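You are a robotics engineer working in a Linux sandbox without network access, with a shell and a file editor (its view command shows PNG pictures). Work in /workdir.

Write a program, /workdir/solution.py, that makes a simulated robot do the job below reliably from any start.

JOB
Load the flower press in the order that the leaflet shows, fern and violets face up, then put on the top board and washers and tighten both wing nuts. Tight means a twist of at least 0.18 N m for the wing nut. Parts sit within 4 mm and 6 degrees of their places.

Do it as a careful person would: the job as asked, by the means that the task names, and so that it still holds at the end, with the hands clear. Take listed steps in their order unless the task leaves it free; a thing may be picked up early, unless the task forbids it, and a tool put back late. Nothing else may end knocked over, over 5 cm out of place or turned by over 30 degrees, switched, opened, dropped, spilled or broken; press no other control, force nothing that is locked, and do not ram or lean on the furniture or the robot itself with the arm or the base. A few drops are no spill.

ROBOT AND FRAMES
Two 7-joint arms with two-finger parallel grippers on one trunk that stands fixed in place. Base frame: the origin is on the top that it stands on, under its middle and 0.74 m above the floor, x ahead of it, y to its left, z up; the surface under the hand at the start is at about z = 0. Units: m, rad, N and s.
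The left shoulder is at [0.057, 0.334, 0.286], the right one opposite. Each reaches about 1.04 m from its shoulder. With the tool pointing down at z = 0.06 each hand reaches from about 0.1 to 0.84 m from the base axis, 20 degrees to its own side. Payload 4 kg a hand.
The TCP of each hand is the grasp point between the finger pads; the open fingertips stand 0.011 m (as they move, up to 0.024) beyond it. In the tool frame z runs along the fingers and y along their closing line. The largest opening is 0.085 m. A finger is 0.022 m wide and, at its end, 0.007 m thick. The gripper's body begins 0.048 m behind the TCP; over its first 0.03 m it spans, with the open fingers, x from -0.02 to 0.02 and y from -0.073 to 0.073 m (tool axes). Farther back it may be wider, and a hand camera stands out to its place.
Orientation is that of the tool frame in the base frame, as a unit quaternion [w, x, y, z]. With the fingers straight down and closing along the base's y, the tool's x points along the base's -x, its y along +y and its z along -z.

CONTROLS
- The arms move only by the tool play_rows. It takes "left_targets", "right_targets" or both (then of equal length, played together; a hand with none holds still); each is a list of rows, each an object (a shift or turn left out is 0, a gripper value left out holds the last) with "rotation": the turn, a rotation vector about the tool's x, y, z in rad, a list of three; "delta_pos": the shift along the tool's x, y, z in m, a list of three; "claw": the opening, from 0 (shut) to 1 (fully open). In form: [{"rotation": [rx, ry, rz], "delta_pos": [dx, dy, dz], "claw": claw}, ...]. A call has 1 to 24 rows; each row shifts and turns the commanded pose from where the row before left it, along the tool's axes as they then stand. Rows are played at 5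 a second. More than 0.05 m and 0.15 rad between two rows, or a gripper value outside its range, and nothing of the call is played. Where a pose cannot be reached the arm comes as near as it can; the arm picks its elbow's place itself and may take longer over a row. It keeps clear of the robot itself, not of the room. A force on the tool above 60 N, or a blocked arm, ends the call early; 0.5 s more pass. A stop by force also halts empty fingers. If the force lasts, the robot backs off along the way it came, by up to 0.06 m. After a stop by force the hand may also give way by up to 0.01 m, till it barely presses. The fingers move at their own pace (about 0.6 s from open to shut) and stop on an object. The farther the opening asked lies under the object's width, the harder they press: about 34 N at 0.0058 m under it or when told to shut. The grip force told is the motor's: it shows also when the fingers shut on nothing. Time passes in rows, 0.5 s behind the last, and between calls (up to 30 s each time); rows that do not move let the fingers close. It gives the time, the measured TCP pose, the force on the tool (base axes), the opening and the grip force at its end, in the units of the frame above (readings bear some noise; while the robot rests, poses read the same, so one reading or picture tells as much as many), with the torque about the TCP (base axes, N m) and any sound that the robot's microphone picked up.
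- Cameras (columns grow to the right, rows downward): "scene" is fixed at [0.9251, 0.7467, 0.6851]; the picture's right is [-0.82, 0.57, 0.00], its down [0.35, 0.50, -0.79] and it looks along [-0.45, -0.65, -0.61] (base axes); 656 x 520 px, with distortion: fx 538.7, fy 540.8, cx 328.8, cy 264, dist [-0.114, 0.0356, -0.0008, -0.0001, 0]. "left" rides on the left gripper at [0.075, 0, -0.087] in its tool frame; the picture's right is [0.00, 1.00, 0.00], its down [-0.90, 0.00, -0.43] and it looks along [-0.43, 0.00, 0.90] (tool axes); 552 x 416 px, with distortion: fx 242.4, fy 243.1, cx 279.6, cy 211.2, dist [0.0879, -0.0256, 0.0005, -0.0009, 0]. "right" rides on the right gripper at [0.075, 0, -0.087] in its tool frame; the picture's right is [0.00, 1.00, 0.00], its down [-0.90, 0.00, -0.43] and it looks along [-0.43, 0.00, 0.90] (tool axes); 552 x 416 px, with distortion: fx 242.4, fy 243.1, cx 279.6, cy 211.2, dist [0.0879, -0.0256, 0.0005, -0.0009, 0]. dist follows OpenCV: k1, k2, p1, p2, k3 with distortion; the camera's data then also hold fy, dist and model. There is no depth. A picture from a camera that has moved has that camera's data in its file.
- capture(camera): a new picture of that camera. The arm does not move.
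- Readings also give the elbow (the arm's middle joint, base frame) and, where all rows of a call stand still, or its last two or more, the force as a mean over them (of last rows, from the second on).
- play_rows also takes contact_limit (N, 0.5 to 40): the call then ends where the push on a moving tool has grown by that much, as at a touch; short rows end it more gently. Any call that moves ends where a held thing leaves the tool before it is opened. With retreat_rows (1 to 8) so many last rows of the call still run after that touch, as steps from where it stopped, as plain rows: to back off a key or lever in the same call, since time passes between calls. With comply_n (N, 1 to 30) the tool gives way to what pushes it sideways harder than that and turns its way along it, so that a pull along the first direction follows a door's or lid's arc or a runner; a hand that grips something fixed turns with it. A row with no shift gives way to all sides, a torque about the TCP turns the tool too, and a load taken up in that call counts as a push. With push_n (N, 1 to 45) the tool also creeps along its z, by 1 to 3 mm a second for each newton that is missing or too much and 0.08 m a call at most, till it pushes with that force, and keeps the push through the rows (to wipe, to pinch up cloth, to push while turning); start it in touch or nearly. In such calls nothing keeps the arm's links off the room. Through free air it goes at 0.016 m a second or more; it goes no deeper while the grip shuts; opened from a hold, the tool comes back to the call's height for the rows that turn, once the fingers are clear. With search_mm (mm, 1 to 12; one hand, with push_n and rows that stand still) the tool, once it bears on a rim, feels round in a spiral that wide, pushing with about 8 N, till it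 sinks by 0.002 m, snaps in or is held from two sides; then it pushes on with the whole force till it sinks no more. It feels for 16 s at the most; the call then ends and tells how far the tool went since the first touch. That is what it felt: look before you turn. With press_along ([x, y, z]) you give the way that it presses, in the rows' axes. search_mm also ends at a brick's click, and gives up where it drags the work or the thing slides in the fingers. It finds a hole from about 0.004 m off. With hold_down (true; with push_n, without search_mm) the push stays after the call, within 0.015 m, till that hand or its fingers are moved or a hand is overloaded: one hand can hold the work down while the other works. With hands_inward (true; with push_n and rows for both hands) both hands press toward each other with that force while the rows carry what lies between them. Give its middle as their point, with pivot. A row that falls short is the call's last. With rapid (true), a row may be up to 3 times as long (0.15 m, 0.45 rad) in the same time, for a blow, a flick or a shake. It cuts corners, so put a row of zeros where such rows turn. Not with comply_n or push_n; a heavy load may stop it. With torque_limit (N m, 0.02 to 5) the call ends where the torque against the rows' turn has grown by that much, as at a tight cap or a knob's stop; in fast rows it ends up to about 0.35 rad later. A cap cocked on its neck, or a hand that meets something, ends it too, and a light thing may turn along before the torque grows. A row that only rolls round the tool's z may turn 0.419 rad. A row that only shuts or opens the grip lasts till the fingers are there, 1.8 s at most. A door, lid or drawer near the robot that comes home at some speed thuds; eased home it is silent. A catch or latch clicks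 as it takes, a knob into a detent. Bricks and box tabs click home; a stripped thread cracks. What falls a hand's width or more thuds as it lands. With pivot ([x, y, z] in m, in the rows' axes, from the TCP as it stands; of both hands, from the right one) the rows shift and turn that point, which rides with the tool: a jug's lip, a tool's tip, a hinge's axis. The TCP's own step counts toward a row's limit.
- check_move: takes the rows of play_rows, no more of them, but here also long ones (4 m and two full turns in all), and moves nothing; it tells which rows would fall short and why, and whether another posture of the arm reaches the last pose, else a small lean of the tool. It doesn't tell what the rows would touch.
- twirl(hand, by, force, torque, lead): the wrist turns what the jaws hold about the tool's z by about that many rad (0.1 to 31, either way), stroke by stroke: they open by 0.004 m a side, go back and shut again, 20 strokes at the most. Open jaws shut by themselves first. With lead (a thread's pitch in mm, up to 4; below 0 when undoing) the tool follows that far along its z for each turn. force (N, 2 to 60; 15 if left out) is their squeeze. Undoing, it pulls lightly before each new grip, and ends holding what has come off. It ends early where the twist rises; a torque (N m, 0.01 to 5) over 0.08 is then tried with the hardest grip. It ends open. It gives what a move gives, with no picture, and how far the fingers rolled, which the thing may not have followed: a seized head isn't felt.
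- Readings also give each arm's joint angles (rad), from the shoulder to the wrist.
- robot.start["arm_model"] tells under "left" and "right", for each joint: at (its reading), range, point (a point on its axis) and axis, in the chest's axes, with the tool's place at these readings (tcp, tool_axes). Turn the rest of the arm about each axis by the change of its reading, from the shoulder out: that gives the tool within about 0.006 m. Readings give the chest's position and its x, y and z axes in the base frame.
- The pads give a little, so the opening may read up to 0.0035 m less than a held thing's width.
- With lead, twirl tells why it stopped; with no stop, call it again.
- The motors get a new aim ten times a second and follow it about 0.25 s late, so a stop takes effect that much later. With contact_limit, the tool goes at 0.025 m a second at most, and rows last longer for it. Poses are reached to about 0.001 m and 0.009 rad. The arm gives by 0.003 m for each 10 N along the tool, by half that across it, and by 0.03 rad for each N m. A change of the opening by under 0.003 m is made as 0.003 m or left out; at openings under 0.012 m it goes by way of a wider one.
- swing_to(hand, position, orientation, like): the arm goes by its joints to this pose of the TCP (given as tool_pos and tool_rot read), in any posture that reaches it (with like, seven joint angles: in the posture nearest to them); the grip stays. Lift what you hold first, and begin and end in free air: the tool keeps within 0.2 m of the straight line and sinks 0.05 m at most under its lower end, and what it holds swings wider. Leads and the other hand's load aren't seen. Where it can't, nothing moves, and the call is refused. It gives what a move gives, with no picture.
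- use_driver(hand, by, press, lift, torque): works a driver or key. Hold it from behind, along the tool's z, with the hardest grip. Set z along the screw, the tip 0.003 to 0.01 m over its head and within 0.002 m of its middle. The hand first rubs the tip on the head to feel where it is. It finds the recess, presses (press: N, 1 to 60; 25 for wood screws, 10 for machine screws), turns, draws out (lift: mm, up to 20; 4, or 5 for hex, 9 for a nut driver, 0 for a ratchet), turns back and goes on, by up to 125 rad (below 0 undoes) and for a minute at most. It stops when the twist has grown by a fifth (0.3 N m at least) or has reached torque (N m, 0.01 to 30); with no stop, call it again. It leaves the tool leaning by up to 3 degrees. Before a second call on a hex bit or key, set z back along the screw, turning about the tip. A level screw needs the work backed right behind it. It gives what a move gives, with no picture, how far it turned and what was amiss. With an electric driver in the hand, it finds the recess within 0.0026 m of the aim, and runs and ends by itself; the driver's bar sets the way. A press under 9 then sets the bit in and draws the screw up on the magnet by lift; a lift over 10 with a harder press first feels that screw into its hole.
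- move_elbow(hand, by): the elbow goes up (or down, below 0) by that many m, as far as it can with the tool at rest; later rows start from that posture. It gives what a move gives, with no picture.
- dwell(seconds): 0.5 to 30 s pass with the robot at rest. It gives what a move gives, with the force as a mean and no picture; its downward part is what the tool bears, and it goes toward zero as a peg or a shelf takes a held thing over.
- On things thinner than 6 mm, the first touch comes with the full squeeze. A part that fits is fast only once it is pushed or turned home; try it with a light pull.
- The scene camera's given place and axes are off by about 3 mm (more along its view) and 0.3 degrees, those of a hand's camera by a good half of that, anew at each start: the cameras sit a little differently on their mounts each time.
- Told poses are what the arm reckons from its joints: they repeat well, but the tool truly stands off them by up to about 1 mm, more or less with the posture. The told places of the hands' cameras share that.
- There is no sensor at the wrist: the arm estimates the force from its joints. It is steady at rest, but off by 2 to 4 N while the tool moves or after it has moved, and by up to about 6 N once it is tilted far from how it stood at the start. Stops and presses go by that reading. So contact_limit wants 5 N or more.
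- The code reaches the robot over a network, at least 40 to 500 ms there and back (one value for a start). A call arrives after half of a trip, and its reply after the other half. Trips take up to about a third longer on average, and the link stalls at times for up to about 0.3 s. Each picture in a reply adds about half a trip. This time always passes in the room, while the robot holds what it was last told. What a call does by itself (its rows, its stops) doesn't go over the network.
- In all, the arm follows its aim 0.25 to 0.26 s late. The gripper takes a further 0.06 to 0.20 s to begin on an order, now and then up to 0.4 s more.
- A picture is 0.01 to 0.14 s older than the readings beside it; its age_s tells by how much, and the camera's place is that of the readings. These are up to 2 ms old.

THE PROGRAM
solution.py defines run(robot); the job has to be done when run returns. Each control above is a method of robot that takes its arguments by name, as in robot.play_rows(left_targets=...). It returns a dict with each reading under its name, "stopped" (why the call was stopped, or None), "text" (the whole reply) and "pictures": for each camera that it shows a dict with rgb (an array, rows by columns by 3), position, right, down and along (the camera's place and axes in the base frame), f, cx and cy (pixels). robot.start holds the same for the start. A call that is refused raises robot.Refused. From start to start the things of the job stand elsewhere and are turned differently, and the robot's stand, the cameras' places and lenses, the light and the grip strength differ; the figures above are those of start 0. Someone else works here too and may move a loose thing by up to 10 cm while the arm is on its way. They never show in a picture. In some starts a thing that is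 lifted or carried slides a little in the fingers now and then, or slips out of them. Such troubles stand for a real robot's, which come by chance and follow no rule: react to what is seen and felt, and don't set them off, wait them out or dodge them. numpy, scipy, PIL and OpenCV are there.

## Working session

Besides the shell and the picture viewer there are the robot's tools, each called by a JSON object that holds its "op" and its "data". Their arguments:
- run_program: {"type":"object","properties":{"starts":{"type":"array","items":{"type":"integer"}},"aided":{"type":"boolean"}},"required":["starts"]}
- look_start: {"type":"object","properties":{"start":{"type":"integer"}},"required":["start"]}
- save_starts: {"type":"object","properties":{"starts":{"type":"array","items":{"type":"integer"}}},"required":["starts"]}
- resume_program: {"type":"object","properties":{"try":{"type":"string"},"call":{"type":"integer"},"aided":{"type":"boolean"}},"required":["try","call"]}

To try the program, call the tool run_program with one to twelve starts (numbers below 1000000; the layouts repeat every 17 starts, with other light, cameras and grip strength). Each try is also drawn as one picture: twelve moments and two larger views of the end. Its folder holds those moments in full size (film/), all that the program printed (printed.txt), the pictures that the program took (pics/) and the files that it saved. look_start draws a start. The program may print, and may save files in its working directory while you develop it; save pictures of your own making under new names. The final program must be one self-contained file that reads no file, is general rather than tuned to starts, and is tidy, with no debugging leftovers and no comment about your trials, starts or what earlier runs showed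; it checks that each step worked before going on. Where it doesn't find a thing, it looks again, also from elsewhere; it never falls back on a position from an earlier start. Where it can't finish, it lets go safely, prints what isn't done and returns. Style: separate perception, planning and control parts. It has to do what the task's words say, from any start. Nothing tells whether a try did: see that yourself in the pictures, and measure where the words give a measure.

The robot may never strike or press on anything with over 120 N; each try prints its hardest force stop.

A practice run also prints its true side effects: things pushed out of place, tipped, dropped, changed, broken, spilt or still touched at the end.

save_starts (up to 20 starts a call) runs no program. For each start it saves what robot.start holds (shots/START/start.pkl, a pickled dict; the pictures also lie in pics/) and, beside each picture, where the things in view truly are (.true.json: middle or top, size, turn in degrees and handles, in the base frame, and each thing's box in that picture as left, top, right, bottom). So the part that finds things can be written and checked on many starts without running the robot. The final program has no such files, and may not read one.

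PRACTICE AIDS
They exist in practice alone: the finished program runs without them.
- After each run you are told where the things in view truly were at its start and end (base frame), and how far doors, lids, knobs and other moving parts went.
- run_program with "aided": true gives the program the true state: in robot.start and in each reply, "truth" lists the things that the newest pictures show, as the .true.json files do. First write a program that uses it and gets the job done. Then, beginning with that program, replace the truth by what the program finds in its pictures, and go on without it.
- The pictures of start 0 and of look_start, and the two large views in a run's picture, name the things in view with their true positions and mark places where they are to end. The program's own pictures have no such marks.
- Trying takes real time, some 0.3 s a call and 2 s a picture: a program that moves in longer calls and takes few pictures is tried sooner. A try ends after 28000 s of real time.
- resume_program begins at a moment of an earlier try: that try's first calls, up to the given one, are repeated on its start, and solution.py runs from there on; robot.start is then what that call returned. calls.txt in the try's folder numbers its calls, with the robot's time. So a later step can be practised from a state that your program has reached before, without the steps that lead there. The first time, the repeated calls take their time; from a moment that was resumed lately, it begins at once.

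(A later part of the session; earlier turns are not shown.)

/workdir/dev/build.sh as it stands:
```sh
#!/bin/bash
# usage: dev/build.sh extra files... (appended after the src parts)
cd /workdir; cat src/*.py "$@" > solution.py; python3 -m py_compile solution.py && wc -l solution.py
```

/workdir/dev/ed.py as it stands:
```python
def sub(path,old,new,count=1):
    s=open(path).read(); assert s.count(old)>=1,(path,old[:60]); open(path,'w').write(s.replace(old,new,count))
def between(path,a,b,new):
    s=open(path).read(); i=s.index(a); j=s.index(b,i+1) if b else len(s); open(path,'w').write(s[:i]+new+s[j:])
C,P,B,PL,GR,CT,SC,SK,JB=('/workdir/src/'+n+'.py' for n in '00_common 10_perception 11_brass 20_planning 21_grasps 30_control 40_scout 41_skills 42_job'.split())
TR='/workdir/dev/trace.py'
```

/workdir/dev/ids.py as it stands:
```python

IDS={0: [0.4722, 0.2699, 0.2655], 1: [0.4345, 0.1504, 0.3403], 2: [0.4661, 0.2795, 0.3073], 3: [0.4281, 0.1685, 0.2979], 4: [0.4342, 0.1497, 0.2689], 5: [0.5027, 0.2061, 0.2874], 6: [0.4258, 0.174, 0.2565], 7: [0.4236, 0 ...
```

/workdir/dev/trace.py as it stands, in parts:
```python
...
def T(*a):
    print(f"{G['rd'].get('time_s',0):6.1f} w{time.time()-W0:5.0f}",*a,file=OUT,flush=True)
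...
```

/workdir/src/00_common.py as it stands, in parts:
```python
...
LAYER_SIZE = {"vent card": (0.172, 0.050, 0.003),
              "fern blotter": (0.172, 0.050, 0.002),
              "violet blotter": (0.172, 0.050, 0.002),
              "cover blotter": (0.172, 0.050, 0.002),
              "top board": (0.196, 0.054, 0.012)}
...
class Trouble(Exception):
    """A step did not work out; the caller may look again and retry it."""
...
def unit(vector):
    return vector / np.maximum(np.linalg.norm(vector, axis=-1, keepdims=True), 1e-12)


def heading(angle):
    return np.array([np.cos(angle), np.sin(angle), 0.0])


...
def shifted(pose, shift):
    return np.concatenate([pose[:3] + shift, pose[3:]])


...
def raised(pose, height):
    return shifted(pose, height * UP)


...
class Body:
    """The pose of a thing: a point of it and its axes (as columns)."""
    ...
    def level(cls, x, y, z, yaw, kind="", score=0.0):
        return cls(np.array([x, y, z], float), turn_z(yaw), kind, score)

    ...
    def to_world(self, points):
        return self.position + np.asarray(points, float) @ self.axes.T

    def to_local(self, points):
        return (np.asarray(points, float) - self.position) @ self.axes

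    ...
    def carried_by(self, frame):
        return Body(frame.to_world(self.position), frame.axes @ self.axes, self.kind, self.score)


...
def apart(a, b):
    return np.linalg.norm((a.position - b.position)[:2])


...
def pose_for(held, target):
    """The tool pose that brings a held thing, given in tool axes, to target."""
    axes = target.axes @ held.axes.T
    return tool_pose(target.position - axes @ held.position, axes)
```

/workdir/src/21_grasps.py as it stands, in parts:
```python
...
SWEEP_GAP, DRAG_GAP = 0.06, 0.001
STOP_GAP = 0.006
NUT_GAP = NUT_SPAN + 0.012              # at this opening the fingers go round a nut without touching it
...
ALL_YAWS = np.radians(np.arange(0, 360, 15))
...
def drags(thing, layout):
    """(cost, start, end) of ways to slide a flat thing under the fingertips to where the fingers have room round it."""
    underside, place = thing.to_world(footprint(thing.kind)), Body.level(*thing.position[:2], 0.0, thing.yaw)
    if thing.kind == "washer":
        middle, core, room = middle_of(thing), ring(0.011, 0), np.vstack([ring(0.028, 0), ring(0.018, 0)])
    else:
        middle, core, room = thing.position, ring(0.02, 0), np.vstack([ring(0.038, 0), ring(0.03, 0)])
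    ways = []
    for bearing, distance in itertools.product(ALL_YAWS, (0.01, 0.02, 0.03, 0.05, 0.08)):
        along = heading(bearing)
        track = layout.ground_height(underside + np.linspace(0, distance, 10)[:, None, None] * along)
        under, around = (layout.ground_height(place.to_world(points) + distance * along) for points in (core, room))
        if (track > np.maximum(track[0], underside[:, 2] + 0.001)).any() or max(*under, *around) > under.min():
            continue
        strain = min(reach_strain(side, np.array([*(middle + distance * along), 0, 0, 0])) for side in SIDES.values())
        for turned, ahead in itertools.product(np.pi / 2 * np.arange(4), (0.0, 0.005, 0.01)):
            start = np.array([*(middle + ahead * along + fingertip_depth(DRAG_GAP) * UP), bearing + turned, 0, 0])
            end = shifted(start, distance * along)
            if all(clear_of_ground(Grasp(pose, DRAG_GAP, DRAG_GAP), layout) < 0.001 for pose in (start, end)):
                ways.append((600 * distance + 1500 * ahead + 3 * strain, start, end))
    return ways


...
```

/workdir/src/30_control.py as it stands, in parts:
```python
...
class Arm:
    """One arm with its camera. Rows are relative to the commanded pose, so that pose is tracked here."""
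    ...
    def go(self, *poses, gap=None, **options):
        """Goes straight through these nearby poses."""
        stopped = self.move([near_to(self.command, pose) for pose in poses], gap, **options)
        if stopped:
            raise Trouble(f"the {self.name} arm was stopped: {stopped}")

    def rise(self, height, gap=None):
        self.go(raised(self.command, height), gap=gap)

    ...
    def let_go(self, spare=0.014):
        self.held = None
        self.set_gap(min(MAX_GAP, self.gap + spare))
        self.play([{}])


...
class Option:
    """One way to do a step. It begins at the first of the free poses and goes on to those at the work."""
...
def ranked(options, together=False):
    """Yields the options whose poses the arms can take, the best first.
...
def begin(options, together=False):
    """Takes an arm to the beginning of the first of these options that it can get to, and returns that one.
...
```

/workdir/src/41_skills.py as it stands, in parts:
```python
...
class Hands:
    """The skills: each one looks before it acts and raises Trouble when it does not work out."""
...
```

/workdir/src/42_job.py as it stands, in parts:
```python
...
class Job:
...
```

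{"op": "run_program", "data": {"starts": [0,3,4,5], "aided": true}}

```text
start 0: the program ran to its end; ended at 411 s after 345 calls; force stops 0; side effects: none; picture: runs/038_start0/film.png
truly, at the start (base frame, m): press base middle [0.45, 0.08, 0.032], turned 90.0 degrees; vent card middle [0.584, -0.146, 0.016], turned 92.0 degrees; fern blotter middle [0.439, 0.335, 0.015], turned 97.0 degrees; cover blotter middle [0.42, -0.152, 0.015], turned 92.0 degrees; vent card middle [0.338, -0.156, 0.016], turned 92.0 degrees; violet blotter middle [0.502, -0.149, 0.015], turned 92.0 degrees; cover blotter middle [0.601, 0.356, 0.015], turned 97.0 degrees; vent card middle [0.52, 0.345, 0.016], turned 97.0 degrees; top board middle [0.357, 0.324, 0.02], turned 97.0 degrees; washer middle [0.426, -0.286, 0.015], turned 92.0 degrees; washer middle [0.422, 0.468, 0.015], turned 97.0 degrees; wing nut middle [0.496, -0.302, 0.013], turned 64.0 degrees; wing nut middle [0.502, 0.478, 0.016], turned -173.0 degrees; left sheet rack middle [0.462, -0.177, 0.009], turned 92.0 degrees; right sheet rack middle [0.476, 0.366, 0.009], turned 97.0 degrees; flower press leaflet middle [0.175, -0.016, 0.133], turned 92.0 degrees
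truly, at the end (base frame, m): press base middle [0.45, 0.08, 0.032], turned 90.0 degrees; vent card middle [0.584, -0.146, 0.016], turned 92.0 degrees; fern blotter middle [0.439, 0.335, 0.015], turned 97.0 degrees; cover blotter middle [0.42, -0.152, 0.015], turned 92.0 degrees; vent card middle [0.338, -0.156, 0.016], turned 92.0 degrees; violet blotter middle [0.502, -0.149, 0.015], turned 92.0 degrees; cover blotter middle [0.601, 0.356, 0.015], turned 97.0 degrees; vent card middle [0.52, 0.345, 0.016], turned 97.0 degrees; top board middle [0.357, 0.324, 0.02], turned 97.0 degrees; washer middle [0.551, 0.2, 0.001], turned -169.0 degrees; washer middle [0.422, 0.468, 0.015], turned 97.0 degrees; wing nut middle [0.496, -0.302, 0.013], turned 64.0 degrees; wing nut middle [0.502, 0.478, 0.016], turned -173.0 degrees; right sheet rack middle [0.476, 0.366, 0.009], turned 97.0 degrees; left sheet rack middle [0.462, -0.177, 0.009], turned 92.0 degrees; flower press leaflet middle [0.175, -0.016, 0.133], turned 92.0 degrees
robot time 411.0 cpu 28 pics 55

start 3: the program ran to its end; ended at 396 s after 291 calls; force stops 0; side effects: none; picture: runs/038_start3/film.png
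truly, at the start (base frame, m): press base middle [0.45, -0.02, 0.032], turned 90.0 degrees; vent card middle [0.598, -0.289, 0.016], turned 80.0 degrees; fern blotter middle [0.431, 0.245, 0.015], turned 96.0 degrees; cover blotter middle [0.437, -0.26, 0.015], turned 80.0 degrees; vent card middle [0.356, -0.246, 0.016], turned 80.0 degrees; violet blotter middle [0.518, -0.274, 0.015], turned 80.0 degrees; cover blotter middle [0.595, 0.263, 0.015], turned 96.0 degrees; vent card middle [0.513, 0.254, 0.016], turned 96.0 degrees; top board middle [0.35, 0.237, 0.02], turned 96.0 degrees; washer middle [0.414, -0.392, 0.015], turned 80.0 degrees; washer middle [0.418, 0.379, 0.015], turned 96.0 degrees; wing nut middle [0.515, -0.401, 0.013], turned 78.0 degrees; wing nut middle [0.497, 0.387, 0.016], turned -174.0 degrees; right sheet rack middle [0.469, 0.276, 0.009], turned 96.0 degrees; left sheet rack middle [0.473, -0.293, 0.009], turned 80.0 degrees; flower press leaflet middle [0.17, -0.014, 0.133], turned 92.0 degrees
truly, at the end (base frame, m): press base middle [0.45, -0.02, 0.032], turned 90.0 degrees; vent card middle [0.598, -0.289, 0.016], turned 80.0 degrees; fern blotter middle [0.431, 0.245, 0.015], turned 96.0 degrees; cover blotter middle [0.437, -0.26, 0.015], turned 80.0 degrees; vent card middle [0.356, -0.246, 0.016], turned 80.0 degrees; violet blotter middle [0.518, -0.274, 0.015], turned 80.0 degrees; cover blotter middle [0.595, 0.263, 0.015], turned 96.0 degrees; vent card middle [0.513, 0.254, 0.016], turned 96.0 degrees; top board middle [0.35, 0.237, 0.02], turned 96.0 degrees; washer middle [0.414, -0.392, 0.015], turned 80.0 degrees; washer middle [0.569, 0.1, 0.001], turned 99.0 degrees; wing nut middle [0.515, -0.401, 0.013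], turned 78.0 degrees; wing nut middle [0.497, 0.387, 0.016], turned -174.0 degrees; right sheet rack middle [0.469, 0.276, 0.009], turned 96.0 degrees; flower press leaflet middle [0.17, -0.014, 0.133], turned 92.0 degrees; left sheet rack middle [0.473, -0.293, 0.009], turned 80.0 degrees
robot time 396.0 cpu 29 pics 55

start 4: the program ran to its end; ended at 55 s after 32 calls; force stops 0; side effects: flower cover0 is still touched; picture: runs/038_start4/film.png
truly, at the start (base frame, m): press base middle [0.45, -0.02, 0.032], turned 90.0 degrees; vent card middle [0.608, -0.248, 0.016], turned 94.0 degrees; fern blotter middle [0.418, 0.235, 0.015], turned 83.0 degrees; cover blotter middle [0.444, -0.26, 0.015], turned 94.0 degrees; vent card middle [0.362, -0.266, 0.016], turned 94.0 degrees; violet blotter middle [0.526, -0.254, 0.015], turned 94.0 degrees; cover blotter middle [0.581, 0.216, 0.015], turned 83.0 degrees; vent card middle [0.499, 0.226, 0.016], turned 83.0 degrees; top board middle [0.336, 0.245, 0.02], turned 83.0 degrees; washer middle [0.455, -0.394, 0.015], turned 94.0 degrees; washer middle [0.434, 0.368, 0.015], turned 83.0 degrees; wing nut middle [0.525, -0.402, 0.013], turned -34.0 degrees; wing nut middle [0.514, 0.359, 0.016], turned 173.0 degrees; right sheet rack middle [0.462, 0.256, 0.009], turned 83.0 degrees; left sheet rack middle [0.487, -0.283, 0.009], turned 94.0 degrees; flower press leaflet middle [0.169, -0.026, 0.133], turned 89.0 degrees
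truly, at the end (base frame, m): press base middle [0.45, -0.02, 0.032], turned 90.0 degrees; vent card middle [0.608, -0.248, 0.016], turned 94.0 degrees; fern blotter middle [0.418, 0.235, 0.015], turned 83.0 degrees; cover blotter middle [0.444, -0.26, 0.1], turned 94.0 degrees; vent card middle [0.362, -0.266, 0.016], turned 94.0 degrees; violet blotter middle [0.526, -0.254, 0.015], turned 94.0 degrees; cover blotter middle [0.581, 0.216, 0.015], turned 83.0 degrees; vent card middle [0.499, 0.226, 0.016], turned 83.0 degrees; top board middle [0.336, 0.245, 0.02], turned 83.0 degrees; washer middle [0.455, -0.394, 0.015], turned 94.0 degrees; washer middle [0.434, 0.368, 0.015], turned 83.0 degrees; wing nut middle [0.524, -0.401, 0.013], turned -34.0 degrees; wing nut middle [0.514, 0.359, 0.016], turned 173.0 degrees; left sheet rack middle [0.487, -0.283, 0.009], turned 94.0 degrees; flower press leaflet middle [0.169, -0.026, 0.133], turned 89.0 degrees
 File "solution.py", line 2735, in g
    try: r=f(*a,**k)
           ~^^^^^^^^
  File "solution.py", line 1962, in begin
    raise NoWay("no arm can get there")
<run_path>.NoWay: no arm can get there

robot time 55.2 cpu 4 pics 6

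start 5: the program ran to its end; ended at 71 s after 34 calls; force stops 0; side effects: flower vent2 is still touched; picture: runs/038_start5/film.png
truly, at the start (base frame, m): press base middle [0.418, -0.006, 0.032], turned 112.0 degrees; vent card middle [0.353, -0.261, 0.016], turned 43.0 degrees; fern blotter middle [0.599, 0.203, 0.015], turned 48.0 degrees; cover blotter middle [0.242, -0.141, 0.015], turned 43.0 degrees; vent card middle [0.186, -0.08, 0.016], turned 43.0 degrees; violet blotter middle [0.298, -0.201, 0.015], turned 43.0 degrees; cover blotter middle [0.722, 0.094, 0.015], turned 48.0 degrees; vent card middle [0.66, 0.149, 0.016], turned 48.0 degrees; top board middle [0.538, 0.258, 0.02], turned 48.0 degrees; washer middle [0.144, -0.233, 0.015], turned 43.0 degrees; washer middle [0.689, 0.303, 0.015], turned 48.0 degrees; wing nut middle [0.199, -0.291, 0.016], turned 133.0 degrees; wing nut middle [0.749, 0.249, 0.016], turned 138.0 degrees; right sheet rack middle [0.647, 0.195, 0.009], turned 48.0 degrees; flower press leaflet middle [0.227, 0.2, 0.133], turned 42.0 degrees; left sheet rack middle [0.251, -0.188, 0.009], turned 43.0 degrees
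truly, at the end (base frame, m): press base middle [0.418, -0.006, 0.032], turned 112.0 degrees; vent card middle [0.353, -0.261, 0.016], turned 43.0 degrees; fern blotter middle [0.599, 0.203, 0.015], turned 48.0 degrees; cover blotter middle [0.242, -0.141, 0.015], turned 43.0 degrees; vent card middle [0.186, -0.08, 0.016], turned 43.0 degrees; violet blotter middle [0.298, -0.201, 0.015], turned 43.0 degrees; cover blotter middle [0.722, 0.094, 0.015], turned 48.0 degrees; vent card middle [0.66, 0.149, 0.099], turned 48.0 degrees; top board middle [0.538, 0.258, 0.02], turned 48.0 degrees; washer middle [0.144, -0.233, 0.015], turned 43.0 degrees; washer middle [0.689, 0.303, 0.015], turned 48.0 degrees; wing nut middle [0.199, -0.291, 0.016], turned 133.0 degrees; wing nut middle [0.749, 0.249, 0.016], turned 138.0 degrees; right sheet rack middle [0.647, 0.195, 0.009], turned 48.0 degrees; flower press leaflet middle [0.227, 0.2, 0.133], turned 42.0 degrees
 File "solution.py", line 2735, in g
    try: r=f(*a,**k)
           ~^^^^^^^^
  File "solution.py", line 1962, in begin
    raise NoWay("no arm can get there")
<run_path>.NoWay: no arm can get there

robot time 71.1 cpu 4 pics 6
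```

```bash
cd /workdir; for s in 0 3; do echo == $s; grep -E '###|!!|pinch_washer|close_on' runs/038_start$s/trace.txt | cut -c1-210; done
```

```text
== 0
  58.5 w   76 !! measure_brass left <washer [435.7 -68.7  11.2] y0.0 t0.0 r0 s0.93> [435.7 -68.7  92. ][120.   0.   0.] NotThere no brass part lies where one was expected
  63.8 w   85 !! measure_brass left <washer [399.4 -70.5  11.2] y0.0 t0.0 r0 s0.84> [399.4 -70.5  92. ][120.   0.   0.] NotThere no brass part lies where one was expected
  77.7 w  106 close_on left Grasp([ 424.3 -282.2   34.1][120.    9.7  -0. ] feel=False c15) <washer [ 426.3 -285.7   14.2] y0.0 t0.0 r0 s0.90> -> None gap 0.0164 F 32.6 J [ 1.   1.1 -0.   0.9  0.   1.   0. ]
 105.1 w  156 ### 7 0 0 0.001 moved 16.5 aside -0.9 [-4.8, -0.9, 7.3] 25.1
 117.0 w  175 ### 7 1 0 0.001 moved 14.2 aside -1.0 [-0.2, -3.9, 6.4] 25.3
 126.3 w  191 ### 4 0 0 0.001 moved 15.1 aside 0.8 [0.6, 1.8, 4.9] 25.2
 138.8 w  211 ### 12 0 0 0.001 moved 15.5 aside 1.4 [4.2, 3.1, 10.5] 24.9
 148.1 w  226 ### 12 1 0 0.001 moved 18.3 aside 2.3 [-3.6, 4.1, 12.3] 25.3
 157.4 w  241 ### 7 0 0.3 0.001 moved 17.8 aside 0.5 [-3.5, -1.2, 4.3] 27.4
 167.3 w  256 ### 7 1 0.3 0.001 moved 14.9 aside -0.4 [1.3, -3.6, 6.4] 26.9
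 177.2 w  270 ### 7 0 0 0.008 moved 16.8 aside 1.4 [2.2, 2.7, 7.5] 25.4
 188.6 w  286 ### 7 1 0 0.008 moved 17.6 aside 0.5 [-2.6, 3.0, 7.2] 25.7
 198.7 w  301 ### 0 1 0 0.001 moved 15.5 aside 0.1 [-0.1, -1.5, 1.2] 25.2
 212.4 w  321 ### 0 0 0 0.001 moved 20.2 aside 0.8 [-1.6, 0.0, -0.5] 23.6
 239.4 w  359 !! close_on left Grasp([558.6 110.   27.4][180.   19.5  -0. ] feel=True c93) <washer [557.8 110.    0. ] y-0.0 t0.0 r0 s0.90> BadGrip the fingers did not shut on it squarely
 239.4 w  359 !! lift  BadGrip the fingers did not shut on it squarely
 254.9 w  380 !! close_on left Grasp([559.3 109.5  27.4][-171.    19.5   -0. ] feel=True c93) <washer [558.5 109.4   0. ] y-0.0 t0.0 r0 s0.87> BadGrip the fingers did not shut on it squarely
 254.9 w  380 !! lift  BadGrip the fingers did not shut on it squarely
 269.7 w  399 !! close_on left Grasp([560.4 109.5  27.4][171.   19.5  -0. ] feel=True c93) <washer [559.7 109.6   0. ] y-0.0 t0.0 r0 s0.90> BadGrip the fingers did not shut on it squarely
 269.7 w  399 !! lift  BadGrip the fingers did not shut on it squarely
 289.3 w  423 !! close_on left Grasp([561.1 109.2  27.4][-162.    19.5   -0. ] feel=True c93) <washer [560.4 108.9   0. ] y-0.0 t0.0 r0 s0.85> BadGrip the fingers did not shut on it squarely
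 289.3 w  423 !! lift  BadGrip the fingers did not shut on it squarely
 306.7 w  450 close_on left Grasp([562.  108.6  27.4][162.   19.5  -0. ] feel=True c93) <washer [561.3 108.8   0. ] y-0.0 t0.0 r0 s0.89> -> None gap 0.0164 F 18.7 J [ 0.5  0.7  0.   1.9  0.1  0.2 -0.2]
 308.1 w  452 pinch_washer left <washer [557.8 110.    0. ] y-0.0 t0.0 r0 s0.90> Grasp([558.6 110.   27.4][180.   19.5  -0. ] feel=True c93) -> None 
 308.1 w  452 ### took <washer [-9.7  0.  24.3] y180.0 t160.5 r-19 s0.89> 0.0164
 314.3 w  465 ### carried
 339.9 w  499 !! close_on left Grasp([550.2 200.1  27.4][105.   19.5  -0. ] feel=True c93) <washer [550.  200.8   0. ] y0.0 t0.0 r0 s0.90> BadGrip the fingers did not shut on it squarely
 339.9 w  499 !! lift  BadGrip the fingers did not shut on it squarely
 355.5 w  520 !! close_on left Grasp([549.6 199.9  27.4][114.   19.5  -0. ] feel=True c93) <washer [549.3 200.6   0. ] y0.0 t0.0 r0 s0.87> BadGrip the fingers did not shut on it squarely
 355.5 w  520 !! lift  BadGrip the fingers did not shut on it squarely
 370.2 w  541 close_on left Grasp([550.1 198.7  27.4][96.  19.5 -0. ] feel=True c93) <washer [550.1 199.4   0. ] y0.0 t0.0 r0 s0.87> -> None gap 0.016 F 19.0 J [-0.3  0.9 -0.6  1.7  0.2  0.6  1.2]
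 371.6 w  544 pinch_washer left <washer [550.  200.8   0. ] y0.0 t0.0 r0 s0.90> Grasp([550.2 200.1  27.4][105.   19.5  -0. ] feel=True c93) -> None 
 371.6 w  544 ### took <washer [-9.3  0.  24.7] y-180.0 t160.6 r-19 s0.87> 0.016
 379.4 w  558 ### carried
 403.4 w  596 close_on left Grasp([549.9  98.3  27.4][60.  19.5 -0. ] feel=True c93) <washer [550.2  99.    0. ] y-0.0 t0.0 r0 s0.93> -> None gap 0.0164 F 18.0 J [ 0.1  1.  -0.4  1.4 -0.   0.9  1.8]
 404.7 w  599 pinch_washer left <washer [550.2  99.    0. ] y-0.0 t0.0 r0 s0.93> Grasp([549.9  98.3  27.4][60.  19.5 -0. ] feel=True c93) -> None 
 404.7 w  599 ### took <washer [-9.5  0.  24.5] y-180.0 t160.4 r-20 s0.93> 0.0164
 411.0 w  609 ### carried
== 3
  62.2 w   78 !! measure_brass right <washer [ 433.8 -176.4   11.2] y0.0 t0.0 r0 s1.00> [ 433.8 -176.4   92. ][285.   0.   0.] NotThere no brass part lies where one was expected
  69.0 w   89 !! measure_brass right <washer [ 442.2 -342.5   11.2] y0.0 t0.0 r0 s1.00> [ 442.2 -342.5   92. ][225.   0.   0.] NotThere no brass part lies where one was expected
  73.8 w   97 !! measure_brass right <washer [ 406.7 -337.    11.2] y0.0 t0.0 r0 s0.99> [ 406.7 -337.    92. ][225.   0.   0.] NotThere no brass part lies where one was expected
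  84.6 w  110 !! measure_brass left <washer [608.7 343.9  11.2] y0.0 t0.0 r0 s1.00> [608.7 343.9  92. ][165.   0.   0.] NotThere no brass part lies where one was expected
  99.4 w  132 close_on left Grasp([417.9 379.1  33.8][180.   0.  -0.] feel=False c0) <washer [417.9 379.1  14.2] y-0.0 t0.0 r0 s0.89> -> None gap 0.0176 F 43.0 J [ 0.1  0.6  0.3  2.1 -0.4  0.4  0.5]
 124.7 w  177 ### 7 0 0 0.001 moved 11.5 aside 0.3 [4.3, 1.8, 7.2] 25.3
 136.0 w  196 ### 7 1 0 0.001 moved 18.0 aside -0.9 [2.1, -2.0, 7.1] 25.5
 147.7 w  215 ### 4 0 0 0.001 moved 13.1 aside -0.5 [-0.4, 0.3, 6.4] 25.1
 158.4 w  232 ### 12 0 0 0.001 moved 14.8 aside 0.4 [4.7, 0.7, 10.6] 25.0
 168.9 w  249 ### 12 1 0 0.001 moved 16.9 aside 2.2 [-0.2, 4.2, 10.3] 25.0
 181.7 w  268 ### 7 0 0.3 0.001 moved 17.6 aside -0.4 [0.2, -1.1, 3.0] 27.5
 193.1 w  284 ### 7 1 0.3 0.001 moved 18.7 aside -1.3 [2.1, -1.6, 4.8] 27.0
 204.2 w  300 ### 7 0 0 0.008 moved 14.2 aside 0.4 [3.3, 0.6, 6.2] 25.6
 215.1 w  315 ### 7 1 0 0.008 moved 15.7 aside 0.6 [1.1, 2.6, 5.5] 25.8
 226.1 w  332 ### 0 1 0 0.001 moved 16.1 aside -0.0 [0.9, 2.5, 6.4] 25.1
 238.1 w  350 ### 0 0 0 0.001 moved 20.3 aside 0.5 [0.4, -0.1, 0.7] 23.7
 263.2 w  388 close_on left Grasp([566.7  84.7  27.4][135.   19.5  -0. ] feel=True c93) <washer [566.2  85.2   0. ] y0.0 t0.0 r0 s0.87> -> None gap 0.0163 F 19.7 J [ 0.3  0.8 -0.2  1.8 -0.1  0.3  0.5]
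 264.6 w  391 pinch_washer left <washer [566.2  85.2   0. ] y0.0 t0.0 r0 s0.87> Grasp([566.7  84.7  27.4][135.   19.5  -0. ] feel=True c93) -> None 
 264.6 w  391 ### took <washer [-9.7  0.  24.7] y180.0 t160.8 r-19 s0.87> 0.0163
 271.2 w  402 ### carried
 297.1 w  440 close_on left Grasp([570.9  99.7  27.4][135.   19.5  -0. ] feel=True c93) <washer [570.4 100.2   0. ] y0.0 t0.0 r0 s0.83> -> None gap 0.0163 F 18.6 J [ 0.2  0.8 -0.2  1.8 -0.1  0.3  0.5]
 298.4 w  443 pinch_washer left <washer [570.4 100.2   0. ] y0.0 t0.0 r0 s0.83> Grasp([570.9  99.7  27.4][135.   19.5  -0. ] feel=True c93) -> None 
 298.4 w  443 ### took <washer [-10.4   0.   24.4] y180.0 t160.5 r-19 s0.83> 0.0163
 305.8 w  456 ### carried
 333.6 w  492 !! close_on left Grasp([570.3   0.4  27.4][135.   19.5   0. ] feel=True c93) <washer [569.8   1.    0. ] y0.0 t0.0 r0 s0.89> BadGrip the fingers did not shut on it squarely
 333.6 w  492 !! lift  BadGrip the fingers did not shut on it squarely
 353.3 w  515 !! close_on left Grasp([571.    0.5  27.4][144.   19.5  -0. ] feel=True c93) <washer [570.4   0.9   0. ] y0.0 t0.0 r0 s0.90> BadGrip the fingers did not shut on it squarely
 353.3 w  515 !! lift  BadGrip the fingers did not shut on it squarely
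 371.0 w  537 !! close_on left Grasp([572.5  -0.6  27.4][126.   19.5  -0. ] feel=True c93) <washer [572.1  -0.    0. ] y0.0 t0.0 r0 s0.91> BadGrip the fingers did not shut on it squarely
 371.0 w  537 !! lift  BadGrip the fingers did not shut on it squarely
 387.6 w  560 close_on left Grasp([574.2  -0.5  27.4][153.   19.5  -0. ] feel=True c93) <washer [573.5  -0.2   0. ] y0.0 t0.0 r0 s0.90> -> None gap 0.0163 F 19.5 J [ 0.6  0.8  0.1  1.6 -0.   0.3 -0.1]
 388.9 w  563 pinch_washer left <washer [569.8   1.    0. ] y0.0 t0.0 r0 s0.89> Grasp([570.3   0.4  27.4][135.   19.5   0. ] feel=True c93) -> None 
 388.9 w  563 ### took <washer [-9.1  0.  24.7] y180.0 t160.6 r-19 s0.90> 0.0163
 396.0 w  574 ### carried
```

```bash
cd /workdir; cat > /tmp/e.py <<'E'
exec(open('/workdir/dev/ed.py').read())
sub(GR,'''            end = shifted(start, distance * along)
''','''            end = shifted(start, (distance + ARMS_GIVE) * along)
''')
sub(GR,'''STOP_GAP = ''','''ARMS_GIVE = 0.004                       # how far dragging fingertips lag behind
STOP_GAP = ''')
E
python3 /tmp/e.py
cat > dev/exp12.py <<'E'

# ---- dev: skip strokes / inject drops at chosen places ----
def which():
    p=np.array(G['job'].scout.robot.start['left_tool_pos']); return min(IDS,key=lambda s:np.linalg.norm(p-IDS[s]))
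def inject(h,arm):
    kind=arm.held.kind; spec=PLAN.get(which(),{}).get(kind)
    if not spec or G.get(kind): return
    G[kind]=1; L=h.layout; anchor,a,b,z,dyaw=spec; n=unit(L.leaflet.axes[:,2]*[1,1,0]); here=arm.held.carried_by(arm.frame)
    if anchor=='press':
        yaw=L.press.yaw; side=heading(yaw+np.pi/2); side*=np.sign(side@n+1e-6); spot=L.press.position+a*heading(yaw)+b*side
    else:
        rack=min(L.racks,key=lambda r:apart(r,here)); yaw=rack.yaw; spot=rack.to_world([a,rack.to_local(here.position)[1]+b,0])
    for up in (0,0.015,0.03,0.05):
        poses=[pose_for(arm.held,Body.level(*spot[:2],z+up,yaw+dyaw+t)) for t in ((0,np.pi) if kind in LAYER_SIZE else ALL_YAWS[::3])]
        with suppress(NoWay):
            o=begin(ranked([Option(arm,[raised(p,0.06)],[p]) for p in poses])); arm.go(o.work[0]); arm.let_go(0.02); arm.rise(0.06); T('INJECTED',kind,spot*1000,z+up)
            raise Trouble('injected drop')
    T('NOT INJECTED',kind)
_pl,_pb,_tt,_mn=Hands.place_layer,Hands.place_brass,Arm.turn_tight,Hands.measure_nut_on_stud
def place_layer(h,arm): inject(h,arm); _pl(h,arm)
def place_brass(h,arm,end): inject(h,arm); _pb(h,arm,end)
Hands.place_layer,Hands.place_brass=place_layer,place_brass
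Job.tighten_both=lambda s:None
E
cat > dev/plan.py <<'E'
PLAN={4:{'cover blotter':('press',0,0.066,0.03,0),'washer':('press',0.02,0.05,0.02,0)},
5:{'vent card':('press',0,0.067,0.03,0),'washer':('press',0.05,0.005,0.075,0)},
0:{'fern blotter':('rack',0.13,0,0.06,0.3),'washer':('rack',0.057,0,0.03,0),'wing nut':('press',0.0,0.06,0.04,0)},
16:{'top board':('press',0.02,0.085,0.04,0.1),'washer':('press',0.0,0.0,0.11,0)},
7:{'violet blotter':('press',0.02,0.012,0.085,0.15),'washer':('rack',0.137,0,0.04,0)},
9:{'vent card':('press',0.0,0.0,0.10,0.5),'washer':('rack',-0.02,0,0.10,0)},
12:{'cover blotter':('rack',0.03,0.04,0.08,0.4),'wing nut':('press',0.0,0.0,0.08,0),'washer':('press',0.11,0.0,0.09,0)},
13:{'fern blotter':('press',0.03,0.035,0.09,0.0),'top board':('press',0.01,0.01,0.09,0.1),'washer':('press',0.07,0.008,0.085,0)}}
E
dev/build.sh; python3 dev/lint.py; cat dev/mall.sh; (timeout 500 dev/mall.sh "[0]" > /tmp/m0.txt 2>&1; tail -20 /tmp/m0.txt | cut -c1-200); dev/build.sh dev/trace.py dev/ids.py dev/plan.py dev/exp12.py
```

```text
2711 solution.py
undefined set()
unused set()
unknown attrs set()
long lines 0
#!/bin/bash
export OMP_NUM_THREADS=1 OPENBLAS_NUM_THREADS=1
cd /workdir; python3 dev/mock.py "range(0,17,2)" "$1" > /tmp/m0.txt 2>&1 & python3 dev/mock.py "range(1,17,2)" "$1" > /tmp/m1.txt 2>&1; wait; cat /tmp/m0.txt /tmp/m1.txt | sort -n -s | cut -c1-230
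0 0 ok  t747 cpu17 chk68 sw0 y0.61 [] []
1 0 ok  t744 cpu16 chk68 sw0 y0.58 [] []
2 0 ok  t836 cpu27 chk77 sw0 y0.51 ['sweep'] ['Trouble: the right arm was stopped: meets the pole.']
3 0 ok  t758 cpu17 chk70 sw0 y0.61 [] []
4 0 ok  t766 cpu17 chk70 sw0 y0.61 [] []
5 0 ok  t713 cpu14 chk64 sw0 y0.51 [] []
6 0 ok  t747 cpu17 chk67 sw0 y0.51 [] []
7 0 ok  t743 cpu15 chk66 sw0 y0.57 [] []
8 0 ok  t749 cpu16 chk68 sw0 y0.52 [] []
9 0 ok  t812 cpu22 chk76 sw0 y0.57 ['sweep'] []
10 0 ok  t785 cpu19 chk71 sw0 y0.50 [] []
11 0 ok  t778 cpu19 chk71 sw0 y0.53 [] []
12 0 ok  t793 cpu17 chk82 sw0 y0.59 [] ['Trouble: stroke stopped.']
13 0 ok  t749 cpu16 chk67 sw0 y0.51 [] []
14 0 ok  t757 cpu15 chk68 sw0 y0.54 [] []
15 0 ok  t737 cpu14 chk69 sw0 y0.56 [] ['Trouble: the right arm finds no free way.']
16 0 ok  t745 cpu15 chk67 sw0 y0.51 [] []
2844 solution.py
```

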